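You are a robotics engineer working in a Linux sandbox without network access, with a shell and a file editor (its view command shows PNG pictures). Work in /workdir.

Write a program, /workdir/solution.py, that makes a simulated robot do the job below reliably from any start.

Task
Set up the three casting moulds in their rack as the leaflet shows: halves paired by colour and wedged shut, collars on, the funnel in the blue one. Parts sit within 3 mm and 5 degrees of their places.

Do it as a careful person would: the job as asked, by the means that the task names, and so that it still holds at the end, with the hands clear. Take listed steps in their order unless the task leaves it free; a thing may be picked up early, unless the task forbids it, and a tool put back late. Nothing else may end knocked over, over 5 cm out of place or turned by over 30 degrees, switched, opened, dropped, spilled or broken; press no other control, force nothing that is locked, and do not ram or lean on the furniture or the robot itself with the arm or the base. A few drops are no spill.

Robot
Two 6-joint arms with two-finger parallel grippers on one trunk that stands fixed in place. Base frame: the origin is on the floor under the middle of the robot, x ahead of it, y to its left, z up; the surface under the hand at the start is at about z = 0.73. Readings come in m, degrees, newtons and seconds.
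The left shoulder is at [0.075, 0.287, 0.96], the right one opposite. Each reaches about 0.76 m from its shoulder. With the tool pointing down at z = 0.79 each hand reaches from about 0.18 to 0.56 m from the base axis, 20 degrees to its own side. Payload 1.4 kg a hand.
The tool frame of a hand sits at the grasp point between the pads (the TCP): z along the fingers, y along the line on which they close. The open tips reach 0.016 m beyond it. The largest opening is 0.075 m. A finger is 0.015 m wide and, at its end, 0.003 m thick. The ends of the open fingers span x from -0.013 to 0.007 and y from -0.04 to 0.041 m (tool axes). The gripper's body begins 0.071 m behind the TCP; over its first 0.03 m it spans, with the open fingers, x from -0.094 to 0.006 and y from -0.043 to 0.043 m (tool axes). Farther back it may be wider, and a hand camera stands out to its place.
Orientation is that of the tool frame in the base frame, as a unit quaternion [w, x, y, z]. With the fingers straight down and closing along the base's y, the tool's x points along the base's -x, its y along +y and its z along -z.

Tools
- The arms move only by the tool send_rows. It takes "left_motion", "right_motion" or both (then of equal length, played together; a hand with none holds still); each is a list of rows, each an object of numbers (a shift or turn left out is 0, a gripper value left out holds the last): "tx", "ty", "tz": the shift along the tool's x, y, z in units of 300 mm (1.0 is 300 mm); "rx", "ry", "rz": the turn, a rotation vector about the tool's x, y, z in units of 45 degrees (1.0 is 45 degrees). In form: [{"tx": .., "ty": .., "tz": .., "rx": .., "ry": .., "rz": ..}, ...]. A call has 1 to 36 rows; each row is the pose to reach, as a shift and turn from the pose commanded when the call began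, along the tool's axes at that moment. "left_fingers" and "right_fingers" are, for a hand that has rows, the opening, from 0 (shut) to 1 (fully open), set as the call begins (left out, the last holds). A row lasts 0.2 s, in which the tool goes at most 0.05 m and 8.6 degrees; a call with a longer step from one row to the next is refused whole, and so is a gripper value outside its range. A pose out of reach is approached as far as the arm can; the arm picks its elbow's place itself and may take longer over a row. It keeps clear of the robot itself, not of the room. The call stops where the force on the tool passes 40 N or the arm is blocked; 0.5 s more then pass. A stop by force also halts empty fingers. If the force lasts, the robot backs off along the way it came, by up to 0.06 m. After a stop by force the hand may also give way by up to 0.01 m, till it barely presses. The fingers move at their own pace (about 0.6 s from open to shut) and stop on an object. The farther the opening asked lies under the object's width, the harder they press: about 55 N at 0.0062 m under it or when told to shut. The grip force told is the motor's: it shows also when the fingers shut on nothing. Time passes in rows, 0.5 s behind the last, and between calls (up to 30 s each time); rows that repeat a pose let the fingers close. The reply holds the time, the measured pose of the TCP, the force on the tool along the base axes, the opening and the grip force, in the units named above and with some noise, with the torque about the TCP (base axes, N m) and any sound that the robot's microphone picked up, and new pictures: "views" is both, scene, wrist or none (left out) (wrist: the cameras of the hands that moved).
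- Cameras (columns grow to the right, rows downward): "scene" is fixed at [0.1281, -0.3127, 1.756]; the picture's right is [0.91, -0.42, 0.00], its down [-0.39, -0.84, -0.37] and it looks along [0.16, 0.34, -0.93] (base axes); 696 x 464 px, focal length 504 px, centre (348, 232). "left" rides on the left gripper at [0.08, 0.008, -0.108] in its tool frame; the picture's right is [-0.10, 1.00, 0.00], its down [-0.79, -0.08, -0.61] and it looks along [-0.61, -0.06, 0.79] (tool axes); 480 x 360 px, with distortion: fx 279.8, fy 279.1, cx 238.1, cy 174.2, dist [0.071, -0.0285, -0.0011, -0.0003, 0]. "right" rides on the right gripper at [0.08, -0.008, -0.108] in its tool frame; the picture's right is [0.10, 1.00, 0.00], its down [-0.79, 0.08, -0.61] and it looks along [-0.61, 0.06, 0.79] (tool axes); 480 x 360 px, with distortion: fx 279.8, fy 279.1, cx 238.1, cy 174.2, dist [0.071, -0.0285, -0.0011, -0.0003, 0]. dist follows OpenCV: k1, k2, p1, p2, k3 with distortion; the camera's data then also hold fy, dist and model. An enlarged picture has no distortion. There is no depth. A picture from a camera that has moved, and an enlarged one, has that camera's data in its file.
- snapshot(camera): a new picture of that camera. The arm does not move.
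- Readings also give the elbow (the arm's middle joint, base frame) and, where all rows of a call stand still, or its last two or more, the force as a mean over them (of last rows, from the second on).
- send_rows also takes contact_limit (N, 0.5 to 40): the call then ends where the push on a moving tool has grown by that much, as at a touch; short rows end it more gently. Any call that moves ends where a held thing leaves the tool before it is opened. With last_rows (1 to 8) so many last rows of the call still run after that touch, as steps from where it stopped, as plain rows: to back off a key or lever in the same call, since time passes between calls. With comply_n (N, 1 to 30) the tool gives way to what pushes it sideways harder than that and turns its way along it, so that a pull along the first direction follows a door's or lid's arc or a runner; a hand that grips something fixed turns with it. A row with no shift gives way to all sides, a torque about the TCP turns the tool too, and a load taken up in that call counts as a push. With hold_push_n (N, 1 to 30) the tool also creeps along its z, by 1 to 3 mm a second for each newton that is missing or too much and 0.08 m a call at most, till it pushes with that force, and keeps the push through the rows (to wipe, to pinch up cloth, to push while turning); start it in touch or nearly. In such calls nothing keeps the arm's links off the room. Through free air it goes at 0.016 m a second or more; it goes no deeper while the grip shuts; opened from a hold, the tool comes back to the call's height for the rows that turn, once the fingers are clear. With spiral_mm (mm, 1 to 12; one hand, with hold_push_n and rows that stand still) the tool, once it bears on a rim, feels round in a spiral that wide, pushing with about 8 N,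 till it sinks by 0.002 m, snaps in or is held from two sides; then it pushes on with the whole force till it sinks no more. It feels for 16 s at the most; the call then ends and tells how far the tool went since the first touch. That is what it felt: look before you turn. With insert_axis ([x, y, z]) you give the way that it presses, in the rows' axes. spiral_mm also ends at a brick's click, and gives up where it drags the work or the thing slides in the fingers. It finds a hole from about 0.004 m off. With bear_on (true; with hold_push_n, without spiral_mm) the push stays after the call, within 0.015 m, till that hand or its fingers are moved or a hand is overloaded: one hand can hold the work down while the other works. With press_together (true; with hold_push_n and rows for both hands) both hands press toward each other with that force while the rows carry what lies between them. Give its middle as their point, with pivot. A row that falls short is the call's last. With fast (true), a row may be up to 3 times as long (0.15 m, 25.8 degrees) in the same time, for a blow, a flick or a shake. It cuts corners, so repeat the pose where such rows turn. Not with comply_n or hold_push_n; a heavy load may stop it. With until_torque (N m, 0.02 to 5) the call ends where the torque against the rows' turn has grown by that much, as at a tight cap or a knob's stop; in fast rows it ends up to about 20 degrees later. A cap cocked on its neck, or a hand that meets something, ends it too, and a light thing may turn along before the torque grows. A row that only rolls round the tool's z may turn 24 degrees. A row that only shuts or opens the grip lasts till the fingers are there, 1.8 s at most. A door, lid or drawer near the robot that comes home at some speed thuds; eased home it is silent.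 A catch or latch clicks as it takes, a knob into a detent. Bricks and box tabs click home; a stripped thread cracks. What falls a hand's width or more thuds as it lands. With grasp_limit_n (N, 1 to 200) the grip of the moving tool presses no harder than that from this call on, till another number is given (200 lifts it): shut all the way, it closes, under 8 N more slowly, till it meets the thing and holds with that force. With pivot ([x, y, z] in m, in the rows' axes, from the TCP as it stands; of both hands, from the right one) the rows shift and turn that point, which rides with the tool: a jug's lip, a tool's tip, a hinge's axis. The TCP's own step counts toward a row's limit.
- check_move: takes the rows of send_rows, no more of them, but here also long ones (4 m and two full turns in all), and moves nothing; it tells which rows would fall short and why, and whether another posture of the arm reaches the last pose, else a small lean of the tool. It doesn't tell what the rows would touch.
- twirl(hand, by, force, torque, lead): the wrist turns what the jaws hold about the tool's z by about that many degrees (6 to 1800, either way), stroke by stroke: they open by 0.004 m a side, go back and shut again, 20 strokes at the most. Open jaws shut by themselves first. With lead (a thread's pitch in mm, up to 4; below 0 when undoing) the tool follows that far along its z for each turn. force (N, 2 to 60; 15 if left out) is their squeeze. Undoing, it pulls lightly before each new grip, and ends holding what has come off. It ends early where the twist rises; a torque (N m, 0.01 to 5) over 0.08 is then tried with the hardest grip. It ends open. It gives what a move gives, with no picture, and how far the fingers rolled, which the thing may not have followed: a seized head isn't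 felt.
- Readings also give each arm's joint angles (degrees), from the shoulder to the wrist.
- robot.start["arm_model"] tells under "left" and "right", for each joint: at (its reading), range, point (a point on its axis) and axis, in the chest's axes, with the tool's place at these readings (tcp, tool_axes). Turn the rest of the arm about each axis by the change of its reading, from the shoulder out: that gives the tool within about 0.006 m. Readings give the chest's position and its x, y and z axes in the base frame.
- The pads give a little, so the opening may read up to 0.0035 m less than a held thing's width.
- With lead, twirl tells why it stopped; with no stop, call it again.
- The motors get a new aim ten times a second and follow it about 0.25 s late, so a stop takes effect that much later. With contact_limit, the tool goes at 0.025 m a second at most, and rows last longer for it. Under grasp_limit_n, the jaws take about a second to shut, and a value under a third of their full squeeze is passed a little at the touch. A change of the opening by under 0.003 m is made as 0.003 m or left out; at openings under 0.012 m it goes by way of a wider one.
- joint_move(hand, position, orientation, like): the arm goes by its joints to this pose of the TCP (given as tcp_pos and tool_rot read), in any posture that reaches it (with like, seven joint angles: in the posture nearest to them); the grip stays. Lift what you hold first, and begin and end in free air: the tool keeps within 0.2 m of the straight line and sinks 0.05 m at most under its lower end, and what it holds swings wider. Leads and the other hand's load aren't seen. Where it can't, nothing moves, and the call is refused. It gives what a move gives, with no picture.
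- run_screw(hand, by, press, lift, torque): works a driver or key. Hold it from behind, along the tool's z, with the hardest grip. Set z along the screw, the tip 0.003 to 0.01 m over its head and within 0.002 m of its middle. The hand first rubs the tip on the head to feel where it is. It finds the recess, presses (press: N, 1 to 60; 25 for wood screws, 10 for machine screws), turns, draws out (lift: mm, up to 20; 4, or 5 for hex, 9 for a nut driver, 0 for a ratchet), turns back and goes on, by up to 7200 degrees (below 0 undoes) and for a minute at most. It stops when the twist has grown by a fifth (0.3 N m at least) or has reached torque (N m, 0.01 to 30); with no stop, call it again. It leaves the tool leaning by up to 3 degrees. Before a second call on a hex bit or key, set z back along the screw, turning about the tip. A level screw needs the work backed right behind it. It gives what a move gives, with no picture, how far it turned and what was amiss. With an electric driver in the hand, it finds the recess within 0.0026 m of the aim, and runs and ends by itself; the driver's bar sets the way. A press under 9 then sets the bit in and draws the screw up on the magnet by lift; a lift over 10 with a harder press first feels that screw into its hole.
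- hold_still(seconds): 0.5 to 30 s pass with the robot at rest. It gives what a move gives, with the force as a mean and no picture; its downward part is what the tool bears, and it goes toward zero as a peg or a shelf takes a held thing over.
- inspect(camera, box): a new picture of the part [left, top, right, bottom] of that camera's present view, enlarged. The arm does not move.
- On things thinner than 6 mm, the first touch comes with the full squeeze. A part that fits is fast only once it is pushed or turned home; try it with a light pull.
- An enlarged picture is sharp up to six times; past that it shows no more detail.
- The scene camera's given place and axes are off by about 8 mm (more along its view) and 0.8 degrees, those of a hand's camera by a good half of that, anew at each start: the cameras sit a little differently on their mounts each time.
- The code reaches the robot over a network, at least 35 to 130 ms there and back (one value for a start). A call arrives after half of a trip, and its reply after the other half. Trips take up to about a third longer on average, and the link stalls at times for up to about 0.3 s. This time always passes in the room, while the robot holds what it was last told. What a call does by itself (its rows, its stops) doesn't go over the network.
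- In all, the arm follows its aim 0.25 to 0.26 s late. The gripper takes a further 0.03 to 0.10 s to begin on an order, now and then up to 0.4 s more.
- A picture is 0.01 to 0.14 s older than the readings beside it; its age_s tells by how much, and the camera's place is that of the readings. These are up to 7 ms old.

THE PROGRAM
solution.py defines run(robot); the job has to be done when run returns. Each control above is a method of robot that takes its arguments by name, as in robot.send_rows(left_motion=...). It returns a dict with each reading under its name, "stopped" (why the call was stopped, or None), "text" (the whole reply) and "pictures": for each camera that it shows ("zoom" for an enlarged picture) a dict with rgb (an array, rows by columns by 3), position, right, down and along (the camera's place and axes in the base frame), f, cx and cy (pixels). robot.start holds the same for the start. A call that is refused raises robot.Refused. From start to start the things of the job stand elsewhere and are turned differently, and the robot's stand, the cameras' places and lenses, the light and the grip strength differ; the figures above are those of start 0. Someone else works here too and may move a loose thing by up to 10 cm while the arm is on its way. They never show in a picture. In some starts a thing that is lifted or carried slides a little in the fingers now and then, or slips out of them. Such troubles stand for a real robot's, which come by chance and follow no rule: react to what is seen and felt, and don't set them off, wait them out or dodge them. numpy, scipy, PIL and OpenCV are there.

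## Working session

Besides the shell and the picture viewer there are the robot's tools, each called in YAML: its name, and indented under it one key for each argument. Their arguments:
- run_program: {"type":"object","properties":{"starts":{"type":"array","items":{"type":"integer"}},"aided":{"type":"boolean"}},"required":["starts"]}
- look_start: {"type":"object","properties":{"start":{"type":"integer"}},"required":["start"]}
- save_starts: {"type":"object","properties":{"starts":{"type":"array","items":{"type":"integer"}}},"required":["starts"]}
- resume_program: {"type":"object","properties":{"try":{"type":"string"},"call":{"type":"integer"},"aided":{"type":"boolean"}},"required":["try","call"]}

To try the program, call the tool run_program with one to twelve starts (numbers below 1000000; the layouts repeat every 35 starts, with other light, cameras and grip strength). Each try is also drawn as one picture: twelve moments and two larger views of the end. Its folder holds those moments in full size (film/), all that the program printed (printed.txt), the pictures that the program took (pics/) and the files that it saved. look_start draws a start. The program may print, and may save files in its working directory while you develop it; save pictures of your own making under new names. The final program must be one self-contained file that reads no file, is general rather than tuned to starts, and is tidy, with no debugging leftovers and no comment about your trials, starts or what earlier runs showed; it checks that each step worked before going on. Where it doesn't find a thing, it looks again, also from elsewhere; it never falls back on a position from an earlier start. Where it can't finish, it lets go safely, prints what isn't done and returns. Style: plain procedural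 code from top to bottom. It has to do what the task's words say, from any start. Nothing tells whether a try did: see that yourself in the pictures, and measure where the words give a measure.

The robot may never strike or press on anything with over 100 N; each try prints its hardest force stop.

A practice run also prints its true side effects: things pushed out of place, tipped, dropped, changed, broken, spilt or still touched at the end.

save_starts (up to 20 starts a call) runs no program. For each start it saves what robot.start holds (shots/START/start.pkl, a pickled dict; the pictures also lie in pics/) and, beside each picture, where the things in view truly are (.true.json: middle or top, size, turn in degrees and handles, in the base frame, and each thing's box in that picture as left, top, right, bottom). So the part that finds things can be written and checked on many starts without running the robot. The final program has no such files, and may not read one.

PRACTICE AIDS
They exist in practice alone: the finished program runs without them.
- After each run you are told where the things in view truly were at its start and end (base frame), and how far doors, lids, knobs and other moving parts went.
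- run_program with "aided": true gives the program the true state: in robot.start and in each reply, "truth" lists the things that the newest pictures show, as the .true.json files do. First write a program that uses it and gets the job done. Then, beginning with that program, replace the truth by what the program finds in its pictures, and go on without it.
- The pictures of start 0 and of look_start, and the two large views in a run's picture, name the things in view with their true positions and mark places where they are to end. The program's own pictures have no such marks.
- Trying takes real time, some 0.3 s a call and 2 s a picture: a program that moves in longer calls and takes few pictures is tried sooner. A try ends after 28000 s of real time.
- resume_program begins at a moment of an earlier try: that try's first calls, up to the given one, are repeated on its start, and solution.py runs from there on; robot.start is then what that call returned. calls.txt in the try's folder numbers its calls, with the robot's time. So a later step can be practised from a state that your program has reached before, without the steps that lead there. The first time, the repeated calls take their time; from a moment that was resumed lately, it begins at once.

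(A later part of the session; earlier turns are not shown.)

```bash
cd /workdir && cat src/p5_seeing.py
```

```text
# ---------------------------------------------------------------- finding the bench, calibrating

ARM_BELIEF = belief([0.5] * 3, [0.003] * 3)
ARM_ERROR, CAMERA_ERROR = np.linalg.inv(belief([0.5] * 3, [0.002] * 3)), np.linalg.inv(belief([0.15] * 3, [0.0006] * 3))


def on_bench(pose):
    return inverse(S.bench.pose) @ pose


def middle_of(thing):
    return place_of(thing.pose, SHAPES[thing.kind].middle)


def hand_view(hand, picture):
    tool = tool_now(hand)
    own = [moved_solid(tool, body) for body in hand_solids(S.opening[hand])]
    view = make_view(picture, tool @ S.mount[hand], own + TRUNK)
    view.hand, view.tool, view.bench = hand, tool, None
    if held_by(hand):
        S.held.pose = tool @ S.held.grip
    return view


def calibrate_mount(hand, picture):
    """Finds where the camera sits on the hand from the outline of the open fingers."""
    nominal, fingers = camera_mount(hand), finger_outline()
    view = make_view(picture, nominal)
    starts = slide_shape(view, fingers, shift(*np.outer(nominal[:3, 2], np.arange(-0.014, 0.015, 0.002))), 33, stride=2)
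    fits = [fit_shape(view, fingers, pose, belief([0.4] * 3, [0.005] * 3), reaches=(12, 8, 5, 3, 2, 2), expected=np.eye(4))
            for _, pose in starts[:6]]
    best = max(fits, key=lambda fit: fit.support, default=NO_FIT)
    if best.support > S.mount_support[hand]:
        S.mount[hand], S.mount_support[hand] = inverse(best.pose) @ nominal, best.support


def search_bench(view):
    """Looks for the rack anywhere in a picture, starting from pairs of its colour patches."""
    level = S.table + 0.012
    spots = [(y, point_on_level(view, pixel, level + 0.062)) for colour, y in SLOTS.items()
             for pixel, _ in blobs(view.colours[colour] > 0.6, 25)[:8]]
    poses = []
    for y1, first in spots:
        for y2, second in spots:
            if y1 > y2 and abs(length(first - second) / (y1 - y2) - 1) < 0.15:
                yaw = np.degrees(np.arctan2(*(first - second)[1::-1])) - 90
                poses += [shift(*first) @ turn("z", yaw + extra) @ shift(0.047, -y1, -0.062) for extra in (-4, 0, 4)]
    if not poses:
        return NO_FIT
    return find_shape(view, SHAPES["bench"], np.array(poses), 24, belief([3] * 3, [0.015] * 3), tries=6)


def fit_bench(view):
    """The bench as it appears in a picture; the search is wide while the arm is not calibrated."""
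    halves = [step.part for step in S.steps if step.firm and step.kind == "half"]
    form, pose, blockers = SimpleNamespace(**vars(SHAPES["bench"])), S.bench.pose, surroundings(S.bench, *halves)
    for half in halves:
        seat = shift(0, np.clip(on_bench(half.pose)[1, 3] - half.step.pose[1, 3], -0.001, 0.001)) @ half.step.pose
        form.edges = np.vstack([form.edges, moved_edges(seat, SHAPES["half"].edges[::2])])
        form.solids = form.solids + [moved_solid(seat, SHAPES["half"].solids[0])]
    if sum(sighting.hand == view.hand for sighting in S.sightings) >= 3:
        starts = [pose] + [start for _, start in slide_shape(view, form, pose[None], 9, blockers, 3, 0.0)]
        fit = max([fit_shape(view, form, start, ARM_BELIEF, blockers, expected=pose) for start in starts], key=evidence)
        if fit.support > 0.5 or fit.count < 200:
            return fit
    poses = np.array([shift(z=z) @ pose @ turn("z", yaw) for yaw in range(-4, 5, 2) for z in (-0.008, 0, 0.008)])
    return find_shape(view, form, poses, 48, belief([3] * 3, [0.015] * 3), blockers, expected=pose)


def spread_at(spread, lever):
    """The covariance of a pose, given about one point, about the point that lies a lever further on."""
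    carry = np.eye(6)
    carry[3:, :3] = np.cross(np.eye(3), lever).T
    return carry @ spread @ carry.T


def calibration_misfit(x, bench):
    """Weighted errors of all sightings of the bench, for joint offsets x[:12] and a bench moved by x[12:]."""
    middle, errors = SHAPES["bench"].middle, [x / np.repeat((2.5, 10, 0.05), (12, 1, 3))]
    bench = bench @ shift(*x[13:]) @ turn("z", x[12])
    for offset, hand in zip((x[:6], x[6:12]), SIDE):
        own = [sighting for sighting in S.sightings if sighting.hand == hand]
        if own:
            q, seen, weights = (np.array([getattr(sighting, name) for sighting in own]) for name in ("q", "bench", "weight"))
            seen = tool_at(hand, q + offset) @ S.mount[hand] @ seen
            error = np.c_[to_vector(seen @ inverse(bench))[:, :3], place_of(seen, middle) - place_of(bench, middle)]
            errors.append((weights @ error[..., None]).ravel())
    return np.concatenate(errors + [[(bench[2, 3] + TABLE_Z - S.table) / 0.004]])


def calibrate_arms(view, fit):
    """Adds a sighting of the bench, then refits the joint offsets and the place of the bench to all of them."""
    lever = place_of(fit.pose, SHAPES["bench"].middle) - view.camera[:3, 3]
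    spread = 4 * np.linalg.inv(fit.information) + 1.5 * spread_at(CAMERA_ERROR, lever)
    S.sightings.append(SimpleNamespace(hand=view.hand, q=joints_now(view.hand) - S.offset[view.hand],
                                       bench=inverse(view.camera) @ fit.pose, weight=np.linalg.inv(np.linalg.cholesky(spread))))
    x = np.r_[S.offset["left"], S.offset["right"], np.zeros(4)]
    for _ in range(3):
        error = calibration_misfit(x, S.bench.pose)
        slope = np.array([calibration_misfit(x + step, S.bench.pose) - error for step in np.eye(16) * 1e-5]).T / 1e-5
        weight = 1 / (1 + (error / 3) ** 2) ** 0.5
        x = x - np.linalg.solve((slope.T * weight) @ slope, (slope.T * weight) @ error)
    S.offset = {"left": x[:6], "right": x[6:12]}
    bench = S.bench.pose @ shift(*x[13:]) @ turn("z", x[12])
    for thing in filter(None, S.parts + [S.leaflet]):
        thing.pose = bench @ on_bench(thing.pose)
    S.bench.pose = bench


def take_view(hand, picture):
    """Turns a picture into a view; view.bench is the bench as it appears there, if it does."""
    view = hand_view(hand, picture)
    fit = fit_bench(view) if S.bench else search_bench(view)
    glimpse = S.leaflet and fit.support > 0.6 and fit.count > 35
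    if fit.support > 0.5 and fit.tint > 0.6 and fit.count > (100 if S.bench else 200):
        if S.bench is None:
            S.bench = SimpleNamespace(kind="bench", pose=shift(*fit.pose[:2, 3], S.table - TABLE_Z) @ turn("z", heading(fit.pose)))
        seen = inverse(view.camera) @ fit.pose
        calibrate_arms(view, fit)
        view = hand_view(hand, picture)
        view.bench = view.camera @ seen
    elif glimpse:
        view.bench = fit.pose
    if view.bench is not None:
        view.bench_spread = np.linalg.inv(fit.information / 4 + ARM_BELIEF)
    return view


# ---------------------------------------------------------------- finding the parts

GROUNDS = [(FLOOR_Z, (-0.03, BACK_X, -0.15, 0.15)), (0.0, BOARD), (TABLE_Z, (-9, 9, -9, 9))]
LEVEL, LEANING = belief((0.5, 0.5, 20), (0.02, 0.02, 0.001)), belief([15] * 3, [0.015] * 3)


def resting(view, form, pose, grounds=GROUNDS):
    """The pose moved along its line of sight until it rests in the rack, on the board or on the table."""
    sight = place_of(pose, form.middle) - view.camera[:3, 3]
    for level, (x0, x1, y0, y1) in grounds:
        drop = S.bench.pose[2, 3] + level - transform(pose, form.corners)[:, 2].min()
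        moved = shift(*sight * drop / min(sight[2], -0.02)) @ pose
        x, y, _ = place_of(on_bench(moved), form.middle)
        if x0 < x < x1 and y0 < y < y1:
            break
    return moved


def search_leaflet(view):
    """Keeps the best fit of the leaflet so far, and counts the views that agree on it."""
    form, blockers = SHAPES["leaflet"], surroundings(S.leaflet)
    poses = [S.bench.pose @ shift(x, y, TABLE_Z) @ turn("z", yaw)
             for x in (0.14, 0.19) for y in np.arange(-0.16, 0.17, 0.04) for yaw in range(-12, 13, 4)]
    fits = [fit_shape(view, form, resting(view, form, pose), LEVEL, blockers, (12, 8, 5, 3, 2))
            for _, pose in slide_shape(view, form, np.array(poses), 21, blockers)[:6]]
    fit = max(fits, key=evidence, default=NO_FIT)
    if fit.score > 0.65 and fit.count > 45 and np.linalg.inv(fit.information + LEVEL)[3:, 3:].trace() < 0.004 ** 2:
        same = S.leaflet and length(fit.pose[:3, 3] - S.leaflet.pose[:3, 3]) < 0.012
        if not S.leaflet or evidence(fit) > S.leaflet.evidence:
            S.leaflet = SimpleNamespace(kind="leaflet", pose=fit.pose, evidence=evidence(fit), sure=same)
        S.leaflet.sure = S.leaflet.sure or same


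def ledges_at(view, pixel):
    """The tops of the rack's walls and of the moulds on which a thing that shows at a pixel may lie."""
    ledges = [(0.07, (BACK_X, 0.056, -0.155, 0.155)), (0.062, (-0.056, -0.0355, -0.155, 0.155))]
    ledges += [(MOULD_Z, (FRONT_X, BACK_X, y - 0.029, y + 0.029)) for colour, y in SLOTS.items() if step_of("back half", colour).part]
    spots = [place_of(inverse(S.bench.pose), point_on_level(view, pixel, S.bench.pose[2, 3] + level + 0.015)) for level, _ in ledges]
    return [(level, box) for (level, box), spot in zip(ledges, spots) if (abs(spot[:2] - np.mean([box[::2], box[1::2]], 0))
                                                                           < np.subtract(box[1::2], box[::2]) / 2 + 0.02).all()]


def search_part(view, kind, pixel, blockers, grounds):
    """Tries every way in which a part can lie near a pixel; gives the best fit and the belief behind it."""
    form, found = SHAPES[kind], []
    height = S.bench.pose[2, 3] + (0.0 if grounds is GROUNDS else grounds[0][0])
    for rest in form.rests:
        spot = point_on_level(view, pixel, height + 1.6 * place_of(rest, form.middle)[2])
        scale = view.focal[0] / length(spot - view.camera[:3, 3])
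        reach = int(0.8 * length(form.corners - form.middle).max() * scale)
        poses = shift(*spot[:2], height) @ turn("z", np.arange(0, 360, 12)) @ rest
        if form.axial and abs(rest[2, 2]) > 0.99:
            poses = shift(z=np.array([-0.012, 0, 0.012])) @ poses[0]
        found += slide_shape(view, form, poses, reach, blockers, max(2, round(2e-3 * scale)))[:3]
    starts = [pose for _, pose in sorted(found, key=lambda item: -item[0])[:7]]
    level = max([fit_shape(view, form, resting(view, form, pose, grounds), LEVEL, blockers) for pose in starts], key=evidence, default=NO_FIT)
    if 0.3 < level.score < 0.72:
        leaning = max([fit_shape(view, form, pose, LEANING, blockers, (10, 8, 5, 5, 3, 2, 2)) for pose in starts], key=evidence)
        if leaning.score > level.score + 0.13 and evidence(leaning) > evidence(level):
            return leaning, LEANING, kind
    return level, LEVEL, kind


def clues(view):
    """Masks of the pixels that may belong to a part, with the kinds of part that they suggest."""
    palest = view.smooth.min(-1)
    width = int(0.075 * view.focal[0] / (view.camera[2, 3] - S.table)) | 1
    ground = cv2.morphologyEx(palest, cv2.MORPH_OPEN, np.ones((width, width)))
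    return [(view.colours[STRIPE] > 0.6, ["half"]), (view.colours[RED] > 0.6, ["funnel", "wedge"]),
            (view.colours[BROWN] > 0.6, ["wedge"]), ((view.colours[WHITE] > 0.5) & (palest > 1.22 * ground + 8), ["collar", "half"])]


def is_clear_fit(fit):
    return fit.score > 0.53 and fit.weakest > 0.42 and fit.share > 0.5 and evidence(fit) > 8


def note_sighting(view, part, fit):
    """Records where a part was seen from, and the colour of its stripe."""
    part.misses, part.seen_in, part.fit = 0, view.number, fit
    if is_clear_fit(fit) and all(length(eye - view.camera[:3, 3]) > 0.06 for eye in part.eyes):
        part.eyes.append(view.camera[:3, 3])
    inside = (fit.seen.colours[:, 0] == STRIPE) & (fit.seen.signs[:, 0] > 0)
    pixels = fit.seen.pixels[inside] + 1.5 * fit.seen.normals[inside]
    for colour in SLOTS:
        part.votes[colour] += colour_at(view, colour, pixels).sum()


def can_rest(kind, pose):
    return any(abs(pose[2, 2] - rest[2, 2]) < 0.05 if SHAPES[kind].axial else pose[2, :3] @ rest[2, :3] > 0.998
               for rest in SHAPES[kind].rests)


def new_part(kind, fit, prior):
    """merits tell how the part's look-alike poses compare with this one; spread is the pose's covariance."""
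    merits = np.array([0.0 if can_rest(kind, fit.pose @ twin) or not can_rest(kind, fit.pose) else -99 for twin in SHAPES[kind].twins])
    spread = np.linalg.inv(prior + np.linalg.inv(9 * np.linalg.inv(fit.information + np.eye(6)) + ARM_ERROR))
    return SimpleNamespace(kind=kind, pose=fit.pose, spread=spread, merits=merits, eyes=[], votes=dict.fromkeys(SLOTS, 0.0),
                           step=None, checks=0, penalties=np.zeros(2 * len(GRASPS[kind].tools)))


def overlaps(part, solids):
    middle = SHAPES[part.kind].middle
    core = transform(part.pose, middle + 0.7 * (outer_points(part.kind) - middle))
    return ball_gaps(core, 0.0, solids) < -0.001


def find_new_parts(view):
    """Explains the coloured patches that no known part accounts for well."""
    shaky = [part for part in S.parts if not part.step and (part.misses or (part.seen_in == view.number and part.fit.score < 0.58))]
    labels = [moved_solid(S.bench.pose, prism(rectangle(-0.056, -0.04, 0.031, 0.062), y - 0.025, y + 0.025)) for y in SLOTS.values()]
    known = outline_mask(view, view.blockers + surroundings(S.bench, *shaky) + labels, 3)
    for mask, kinds in clues(view):
        for pixel, area in blobs(cv2.erode((mask & ~known).astype(np.uint8), np.ones((2, 2))), 12)[:10]:
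            spot = point_on_level(view, pixel, S.bench.pose[2, 3] + 0.03)
            x, y, _ = place_of(inverse(S.bench.pose), spot)
            distance = length(spot - view.camera[:3, 3])
            on_table = -0.3 < x < (0.32 if S.leaflet else BOARD[1]) and abs(y) < 0.56 and distance < 0.65
            if known[int(pixel[1]), int(pixel[0])] or not on_table or not 0.006 < np.sqrt(area) * distance / view.focal[0] < 0.12:
                continue
            solids = surroundings(*shaky)
            choices = [GROUNDS] + [[ledge] for ledge in ledges_at(view, pixel) if S.upset]
            fit, prior, kind = max([search_part(view, kind, pixel, solids, grounds) for kind in kinds for grounds in choices],
                                   key=lambda item: evidence(item[0]))
            if not is_clear_fit(fit) or (prior is LEANING and fit.score < 0.62):
                continue
            part = new_part(kind, fit, prior)
            rivals = [other for other in shaky if overlaps(part, solids_of([other]))]
            if overlaps(part, solids) or any(not other.misses and evidence(other.fit) + 6 > evidence(fit) for other in rivals):
                continue
            note_sighting(view, part, fit)
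            forget(*rivals)
            S.parts.append(part)
            known |= outline_mask(view, solids_of([part]), 3)


def refit(view, part, expected, spread, reach=9):
    """The best fit of a part near an expected pose, with more starts along a direction in which that is uncertain."""
    form, prior, blockers = SHAPES[part.kind], np.linalg.inv(spread), surroundings(part)
    sizes, directions = np.linalg.eigh(spread[3:, 3:])
    extra = [shift(*directions[:, 2] * np.sqrt(sizes[2]) * side) @ expected for side in (-1, 1, 2) if sizes[2] > 0.006 ** 2]
    starts = [expected] + [pose for _, pose in slide_shape(view, form, np.array([expected] + extra), reach, blockers, 2)]
    return max([fit_shape(view, form, pose, prior, blockers, (6, 4, 3, 2, 2), expected) for pose in starts], key=evidence)


def in_rack(part):
    x, y, _ = place_of(on_bench(part.pose), SHAPES[part.kind].middle)
    return abs(x) < 0.06 and abs(y) < 0.16


def track(view, part):
    """Updates a known part from a view, as a Kalman filter does, and drops it when it is plainly gone."""
    form, drift, error, spread = SHAPES[part.kind], np.eye(4), ARM_ERROR, part.spread
    if view.bench is not None and in_rack(part):
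        drift = view.bench @ inverse(S.bench.pose)
        error = spread_at(view.bench_spread, middle_of(part) - middle_of(S.bench)) + CAMERA_ERROR
    seen = edges_in_view(view, form, drift @ part.pose, in_the_way(view, view.blockers + surroundings(part), form, part.pose))
    if len(seen.points) < 20 or seen.share < (0.2 if part.step else 0.45) or length(middle_of(part) - view.camera[:3, 3]) > 0.6:
        return
    if not part.step:
        spread = spread + np.diag(np.r_[0, 0, np.radians(2), 0.0015, 0.0015, 0] ** 2)
    fits = [refit(view, part, drift @ part.pose @ twin, spread + error) if merit > -40 else NO_FIT
            for twin, merit in zip(form.twins, part.merits)]
    best = 0
    if any(is_clear_fit(fit) for fit in fits):
        part.merits += [max(evidence(fit), 0) for fit in fits]
        best = part.merits.argmax()
        part.merits = part.merits[np.arange(len(fits)) ^ best] - part.merits[best]
        part.pose = part.pose @ form.twins[best]
    fit = fits[best]
    _tracked(view, part, fit, seen)  # dbg
    if fit.score > 0.45 and (part.step or fit.weakest > 0.25):
        distrust, prior = 6 + 40 * ramp(fit.score, 0.7, 0.45), np.linalg.inv(spread + error)
        gain = spread @ np.linalg.inv(spread + error + distrust * np.linalg.inv(fit.information + np.eye(6)))
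        change = change_between(part.pose, inverse(drift) @ fit.pose, form.middle)
        measured = change + np.linalg.solve(fit.information + np.eye(6), prior @ change)
        part.pose, part.spread = nudged(part.pose, form.middle, gain @ measured), spread - gain @ spread
        note_sighting(view, part, fit)
    else:
        part.misses += 2 if fit.score < 0.3 and seen.share > 0.7 else 1
        if part.misses >= min(len(part.eyes), 2) and not part.step:
            forget(part)


def forget(*parts):
    """Drops parts that are not where they were; the survey will look round their last places first."""
    S.parts = [part for part in S.parts if not any(part is other for other in parts)]
    for part in parts:
        S.interest += 3 * (length((transform(S.bench.pose, CELLS) - middle_of(part))[:, :2]) < 0.14)


def fit_held(view):
    """Measures how the part sits between the fingers; it may have slid or swung there."""
    part, form = S.held, SHAPES[S.held.kind]
    fit = refit(view, part, part.pose, np.linalg.inv(belief((1.5, 3, 1.5), (0.003, 0.001, 0.003), view.tool)), 12)
    if fit.score < 0.55:
        poses = view.tool @ turn("y", np.arange(-60, 61, 6))[:, None] @ shift(z=np.array([0, 0.008])) @ part.grip
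        prior = belief((4, 10, 4), (0.008, 0.0015, 0.008), view.tool)
        fit = max(fit, find_shape(view, form, poses.reshape(-1, 4, 4), 30, prior, surroundings(part), 5), key=evidence)
    _held(view, fit)  # dbg
    if fit.score > 0.4:
        part.pose, part.grip, part.seen_in = fit.pose, inverse(view.tool) @ fit.pose, view.number


def look(hand, picture=None):
    """Takes a picture with a hand's camera and updates all that it shows."""
    picture = picture or S.robot.snapshot(camera=hand)["pictures"][hand]
    if S.mount_support[hand] < 0.9 and S.opening[hand] > OPEN - 0.001 and not S.held:
        calibrate_mount(hand, picture)
    view = S.last_view[hand] = take_view(hand, picture)
    view.number = S.views = S.views + 1
    if held_by(hand):
        fit_held(view)
    if S.bench:
        if not (S.leaflet and S.leaflet.sure):
            search_leaflet(view)
        for part in sorted(S.parts, key=lambda part: length(middle_of(part) - view.camera[:3, 3])):
            if part is not S.held:
                track(view, part)
        if not S.held:
            find_new_parts(view)
    return view


# ---------------------------------------------------------------- looking around

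CELLS = np.array([(x, y, 0.012) for x in np.arange(-0.24, 0.29, 0.025) for y in np.arange(-0.5, 0.51, 0.025)])
ON_BOARD = (abs(CELLS[:, 1]) < BOARD[3]) & (CELLS[:, 0] > BOARD[0]) & (CELLS[:, 0] < BOARD[1])


def would_show(hand, tool, points, solids):
    """How well a hand's camera would show each point from a tool pose, from 0 to 1."""
    view = SimpleNamespace(**{**vars(S.last_view[hand]), "camera": tool @ S.mount[hand]})
    pixels, depth = project(view, points)
    shows = in_frame(view, pixels, 35) & (depth > 0.05)
    fingers = np.zeros(len(points), bool)
    fingers[shows] = S.finger_mask[hand][pixels[shows, 1].astype(int), pixels[shows, 0].astype(int)]
    shows &= ~fingers
    shows[shows] = ~hidden(solids, points[shows], view.camera[:3, 3])
    return shows * ramp(length(points - view.camera[:3, 3]), 0.65, 0.3)


def look_at(points, weights, hands=tuple(SIDE), distances=(0.24, 0.45), solids=None):
    """Looks from the posture that shows the most of these weighted points; tells how well each showed."""
    options, count = [], 500
    solids = TRUNK + surroundings() if solids is None else solids
    for hand in hands:
        draw = S.random.uniform
        targets = points[S.random.choice(len(points), count, p=weights / weights.sum())]
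        tools = turn("z", draw(-150, 150, count)) @ turn("y", draw(-55, 25, count) * draw(0, 1, count)) @ turn("x", draw(-20, 20, count)) @ DOWN
        cameras = tools @ S.mount[hand]
        sights = cameras[:, :3, :3] @ unit(np.array([0, -0.33, 1]))
        tools[:, :3, 3] = targets - sights * draw(*distances, (count, 1)) - cameras[:, :3, 3]
        q = joints_for(hand, tools)
        q = q[(joint_room(as_read(hand, q)) > 6) & (sights[:, 2] < -0.45) & (abs(place_of(on_bench(tools), (0, 0, 0))[:, 1]) < 0.45)]
        q = q[arm_gaps(hand, q, OPEN, obstacles() + [moved_solid(S.bench.pose, LOOSE_ZONE)]) > 0.025] if len(q) else q
        for posture in q[:40]:
            shown = would_show(hand, tool_at(hand, posture), points, solids)
            options.append((shown @ weights / (200 + joint_distance(posture, joints_now(hand))), hand, posture, shown))
    for gain, hand, posture, shown in sorted(options, key=lambda option: -option[0])[:3]:
        try:
            travel(hand, posture, OPEN)
        except Trouble as trouble:
            print(trouble)
            continue
        look(hand)
        return shown
    return np.zeros(len(points))


def look_at_part(part):
    """Looks at a part from close by, and from another side than before."""
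    points = transform(part.pose, outer_points(part.kind)) + (0, 0, 0.002)
    look_at(points, np.ones(len(points)), distances=(0.2, 0.33), solids=TRUNK + surroundings(part))


def colour_of(half):
    colour = max(half.votes, key=half.votes.get)
    return colour if half.votes[colour] > max(12, 0.6 * sum(half.votes.values())) else None


def is_sure(part):
    if part.step:
        return True
    return len(part.eyes) >= 2 and part.merits[1:].max(initial=-99) < (-20 if part.checks < 4 else 1)


def is_complete(kind):
    return sum(part.kind == kind and is_sure(part) for part in S.parts) >= COUNTS[kind]


def survey(kinds, limit):
    """Looks over the board and the table until all parts of these kinds are known for sure."""
    for _ in range(limit):
        missing = [kind for kind in kinds if not is_complete(kind)]
        doubtful = [part for part in S.parts if part.kind in missing and not is_sure(part) and part.checks < 4]
        if not missing:
            S.interest = np.where(ON_BOARD, 0.1, 0.03)
            return
        if doubtful:
            doubtful[0].checks += 1
            look_at_part(doubtful[0])
        else:
            S.interest *= 1 - 0.9 * look_at(transform(S.bench.pose, CELLS), S.interest)


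def get_bearings():
    """Finds the bench and the leaflet, and calibrates both arms on the bench."""
    for hand in SIDE:
        look(hand, S.robot.start["pictures"][hand])
    for swing in (0, -25, 15, -50):
        for hand in SIDE:
            send(hand, [OVERVIEW + (swing, 0, 0, 0, 0, swing)] * 2)
            view = look(hand)
            S.finger_mask[hand] = outline_mask(view, view.blockers[:-len(TRUNK)], 20)
            send(hand, [OVERVIEW])
        if S.bench:
            break
    else:
        raise Trouble("the rack was not found")
    rack = [(x, y, 0.075) for x in (-0.05, 0.05) for y in (-0.15, 0, 0.15)]
    sheet = [(x, y, z) for x, z in ((0.14, 0.01), (0.2, 0.12)) for y in np.arange(-0.35, 0.36, 0.05)]
    for hand in SIDE:
        for _ in range(6):
            if sum(sighting.hand == hand for sighting in S.sightings) < 4:
                look_at(transform(S.bench.pose, rack), np.ones(len(rack)), [hand])
        for _ in range(3):
            if not (S.leaflet and S.leaflet.sure):
                look_at(transform(S.bench.pose, sheet), np.ones(len(sheet)), [hand], (0.35, 0.6), TRUNK)
```

```bash
cd /workdir && cat src/p6_planning.py
```

```text
# ---------------------------------------------------------------- choosing grasps

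PAD = (-0.001, 0, 0.006)
PLAY_ROOM, STANDOFF, REGRASP = 0.016, 0.1, 3.0
SQUEEZE = {"half": 35, "wedge": 30, "collar": 20, "funnel": 12}


def grasp_set(kind, families):
    """Tool poses in a part's frame.  A family is: yaw of the closing line, width, and pad places with their costs."""
    tools, widths, costs = [], [], []
    for yaw, width, pads in families:
        for *pad, cost in pads:
            for flip in (0,) if SHAPES[kind].axial else (0, 180):
                poses = shift(*pad) @ turn("z", yaw + flip) @ turn("y", np.arange(-180, 180, 12)) @ DOWN @ shift(*-np.array(PAD))
                balls = hand_balls(width + PLAY_ROOM)
                free = poses[ball_gaps(transform(poses, balls[:, :3]), balls[:, 3], SHAPES[kind].solids) > 0.005]
                tools, widths, costs = tools + list(free), widths + [width] * len(free), costs + [cost] * len(free)
    return SimpleNamespace(tools=np.array(tools), widths=np.array(widths), costs=np.array(costs))


GRASPS = {
    "half": grasp_set("half", [(0, 0.058, [(0, 0, 0.066, 0), (-0.005, 0, 0.07, 0.1), (0, 0, 0.045, 0.3)]),
                               (90, 0.028, [(0, y, z, 2) for y in (-0.021, 0.021) for z in (0.07, 0.045)])]),
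    "wedge": grasp_set("wedge", [(0, 0.04, [(-0.011, 0, 0.067, 0), (-0.009, 0, 0.06, 0.1), (-0.004, 0, 0.052, 0.5), (-0.011, 0, 0.052, 0.5)]),
                                 (90, 0.015, [(-0.0075, y, 0.052, 2) for y in (-0.01, 0.01)])]),
    "collar": grasp_set("collar", [(0, 0.039, [(0, 0, 0.0205, 0)])]),
    "funnel": grasp_set("funnel", [(0, 0.056, [(0, 0, 0.053, 0)])]),
}


def same_poses(kind, pose):
    """All poses that come to the same for a part."""
    return pose @ turn("z", np.arange(0, 360, 15) if SHAPES[kind].axial else [0])


def access_costs(hand, grasps, poses, solids, least_gap):
    """The cost of each grasp of a part at each pose, with the way in and the lift; infinite if there is no room."""
    tools = poses[:, None] @ grasps.tools
    costs = np.full(tools.shape[:2], np.inf)
    for width in np.unique(grasps.widths):
        chosen = np.nonzero((grasps.widths == width) & (tools[..., 2, 2] < -0.1))
        cost = 0.5 * (np.degrees(np.arccos(np.clip(-tools[chosen][:, 2, 2], -1, 1))) / 45) ** 2
        room, gap = np.full(len(cost), 90.0), np.ones(len(cost))
        for lift, back, play in ((0, 0, 1), (0, STANDOFF, 1), (0.1, 0, 0), (0, 0, 0), (0, 0.04, 1), (0.04, 0, 0)):
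            q = joints_for(hand, shift(z=lift) @ tools[chosen] @ shift(z=-back))
            room = np.minimum(room, np.minimum(joint_room(as_read(hand, q)), np.nan_to_num(q[:, 2] - 20) / 2))
            fine = room > 2
            gap[fine] = np.minimum(gap[fine], arm_gaps(hand, q[fine], width + play * PLAY_ROOM, solids)) if fine.any() else 0
            fine &= gap > least_gap
            chosen, cost, room, gap = (chosen[0][fine], chosen[1][fine]), cost[fine], room[fine], gap[fine]
        costs[chosen] = cost + ramp(room, 14, 2) + 2 * ramp(gap, 0.012, 0.0) ** 2
    return costs


def best_access(grasps, places, solids, least_gap, hands=tuple(SIDE)):
    """For each place (a set of poses with extra costs) and each grasp of either hand: the least cost and its pose."""
    poses = np.concatenate([place.poses for place in places])
    costs = np.hstack([access_costs(hand, grasps, poses, solids, least_gap) for hand in hands])
    costs += np.concatenate([place.costs * np.ones(len(place.poses)) for place in places])[:, None]
    blocks = np.split(costs, np.cumsum([len(place.poses) for place in places])[:-1])
    return np.array([block.min(0) for block in blocks]), np.array([block.argmin(0) for block in blocks])


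def free_spots(part):
    """Points of the board with room round them for a part, the roomiest first."""
    solids = solids_of([other for other in S.parts if other is not part]) + solids_of([S.bench])[:-1]
    spots, chosen = np.array([(x, y, 0.02) for x in np.arange(-0.16, 0.09, 0.01) for y in np.arange(-0.37, 0.38, 0.01)]), []
    room = ball_gaps(transform(S.bench.pose, spots)[:, None], 0.0, solids, 0.07) - 0.01 * abs(spots[:, 1])
    for _ in range(10):
        chosen.append(spots[room.argmax(), :2])
        room[length(spots[:, :2] - chosen[-1]) < 0.09] = -1
    return chosen


def waysides(part):
    """Free places where a part can be put down, to be taken again in another way or by the other hand."""
    form, others = SHAPES[part.kind], solids_of([other for other in S.parts if other is not part])
    fixed = solids_of([S.bench])[:-1]
    alike = [number for number, rest in enumerate(form.rests) if rest[2, :3] @ part.pose[2, :3] > 0.9]
    numbers = {"half": {0, *alike}, "wedge": {1, 2}, "collar": {0, 1, *alike}, "funnel": {1, 2}}[part.kind]
    poses = []
    for spot in free_spots(part):
        for rest in (form.rests[number] for number in sorted(numbers)):
            yaws = [0] if form.axial and abs(rest[2, 2]) > 0.99 else np.arange(0, 360, 30)
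            poses += list(S.bench.pose @ shift(*spot) @ turn("z", yaws) @ rest)
    holders = {"wedge": [shift(HOLDER_X, y) @ turn("z", yaw) @ shift(0.0053) for y in (-0.075, 0, 0.075) for yaw in (0, 180)],
               "funnel": [shift(*RING) @ shift(z=0.001)]}.get(part.kind, [])
    places = []
    for group, solids in ((poses, others + fixed), ([S.bench.pose @ pose for pose in holders], others)):
        gaps = ball_gaps(transform(np.array(group), outer_points(part.kind)), 0.0, solids) if group else []
        places += [SimpleNamespace(poses=same_poses(part.kind, pose), costs=ramp(gap, 0.025, 0.01) + 0.5 * (pose[2, 2] < 0.99))
                   for pose, gap in zip(group, gaps) if gap > 0.01]
    return places


def plan_move(part, goal, least_gap=0.002, without=None):
    """The first pick and place on the cheapest way to a goal: hand, grasp, where to put the part and the whole cost."""
    grasps, solids = GRASPS[part.kind], obstacles(part, without)
    source = SimpleNamespace(poses=same_poses(part.kind, part.pose), costs=0.0)
    (first, last), (taken, put) = best_access(grasps, [source, goal], solids, least_gap)
    own = np.tile(grasps.costs, 2)
    first = first + own + part.penalties
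    to_go, via = last, np.full(len(last), -1)
    if np.isfinite(first).any() and (first + last).min() > first.min() + last.min() + REGRASP:
        places = waysides(part)
        between, chosen = best_access(grasps, places, solids, max(least_gap, 0.003))
        for _ in range(3):
            onward = between + REGRASP + (between + own + to_go).min(1)[:, None]
            via, to_go = np.where(onward.min(0) < last, onward.argmin(0), -1), np.minimum(onward.min(0), last)
    i = (first + to_go).argmin()
    hand, grasp = list(SIDE)[i // len(grasps.tools)], i % len(grasps.tools)
    end = goal.poses[put[i]] if via[i] < 0 else places[via[i]].poses[chosen[via[i], i]]
    return SimpleNamespace(part=part, cost=(first + to_go)[i], hand=hand, number=i, grasp=grasps.tools[grasp], width=grasps.widths[grasp],
                           start=on_bench(source.poses[taken[i]]), end=on_bench(end), final=via[i] < 0)


def any_wayside(part):
    """A goal that takes a part well away from where it is."""
    places = [place for place in waysides(part) if length(place.poses[0, :3, 3] - part.pose[:3, 3]) > 0.08]
    return SimpleNamespace(poses=np.concatenate([place.poses for place in places]),
                           costs=np.concatenate([np.full(len(place.poses), place.costs + S.random.rand() / 2) for place in places]))


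# ---------------------------------------------------------------- the steps of the leaflet

def leaflet_steps():
    rows = [("back half", "half", BACK_X - 0.014, FLOOR_Z, 180), ("front half", "half", FRONT_X + 0.014, FLOOR_Z, 0),
            ("wedge", "wedge", FRONT_X, FLOOR_Z + 0.003, 0), ("collar", "collar", JOINT_X, MOULD_Z - 0.008, 0),
            ("funnel", "funnel", JOINT_X, MOULD_Z - 0.002, 0)]
    return [SimpleNamespace(name=name, kind=kind, colour=colour, pose=shift(x, y, z) @ turn("z", yaw),
                            part=None, done=False, good=False, firm=False, presses=0, tries=0, redone=0)
            for name, kind, x, z, yaw in rows for colour, y in SLOTS.items() if kind != "funnel" or colour == BLUE]


def step_of(name, colour):
    return next(step for step in S.steps if step.name == name and step.colour == colour)


def goal_of(step):
    """Where the hand may let go.  A wedge is dropped the last bit, as the fingers do not pass the mould."""
    if step.kind == "wedge":
        heights = np.arange(0.004, 0.034, 0.003)
        return SimpleNamespace(poses=S.bench.pose @ shift(-0.001, 0, heights) @ step.pose, costs=60 * heights)
    return SimpleNamespace(poses=same_poses(step.kind, S.bench.pose @ step.pose), costs=0.0)


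def candidates(step):
    """The loose parts that may serve for a step.  A half whose stripe is hidden has the colour that is short."""
    loose = [part for part in S.parts if part.kind == step.kind and not part.step and is_sure(part)]
    if step.kind != "half":
        return loose
    named = [part for part in S.parts if part.kind == "half" and is_sure(part) and colour_of(part) == step.colour]
    unnamed = [part for part in loose if colour_of(part) is None]
    return [part for part in loose if colour_of(part) == step.colour] + (unnamed if len(named) < 2 and len(unnamed) == 1 else [])


def in_the_seat(step):
    """The loose parts that lie where a step's part has to go in."""
    room = transform(S.bench.pose @ shift(z=np.array([0.005, 0.03])) @ step.pose, outer_points(step.kind)).reshape(-1, 3)
    body = moved_solid(S.bench.pose @ step.pose, solid(SHAPES[step.kind].corners))
    return [part for part in S.parts if not part.step and is_sure(part) and (
        ball_gaps(room, 0.0, solids_of([part])) < -0.001 or overlaps(part, [body]))]


def choose_move(step):
    """The best move towards a step.  Of two halves, the one that suits the front better is kept for it."""
    parts, blockers = candidates(step), in_the_seat(step)
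    if blockers:
        parts = [part for part in parts if len(blockers) == 1 and part is blockers[0]]
    for least_gap in (0.002, 0.0):
        moves = [plan_move(part, goal_of(step), least_gap) for part in parts]
        costs = np.array([move.cost for move in moves])
        if step.name == "back half" and len(parts) == 2:
            costs += [min(plan_move(part, goal_of(step_of("front half", step.colour))).cost, 20) for part in parts[::-1]]
        if np.isfinite(costs).any():
            return moves[costs.argmin()]
        for other in blockers or hindrances(step, parts):
            move = plan_move(other, any_wayside(other), least_gap)
            if np.isfinite(move.cost):
                move.final = False
                return move
    raise Trouble(f"no way to take a {step.kind}" if parts or blockers else f"no {step.kind} found")


def hindrances(step, parts):
    """Yields the loose parts without which one of these could be brought to its place."""
    for part in parts:
        for other in S.parts:
            near = min(length(middle_of(other) - spot) for spot in (middle_of(part), (S.bench.pose @ step.pose)[:3, 3])) < 0.13
            if near and other is not part and not other.step and np.isfinite(plan_move(part, goal_of(step), without=other).cost):
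                yield other
```

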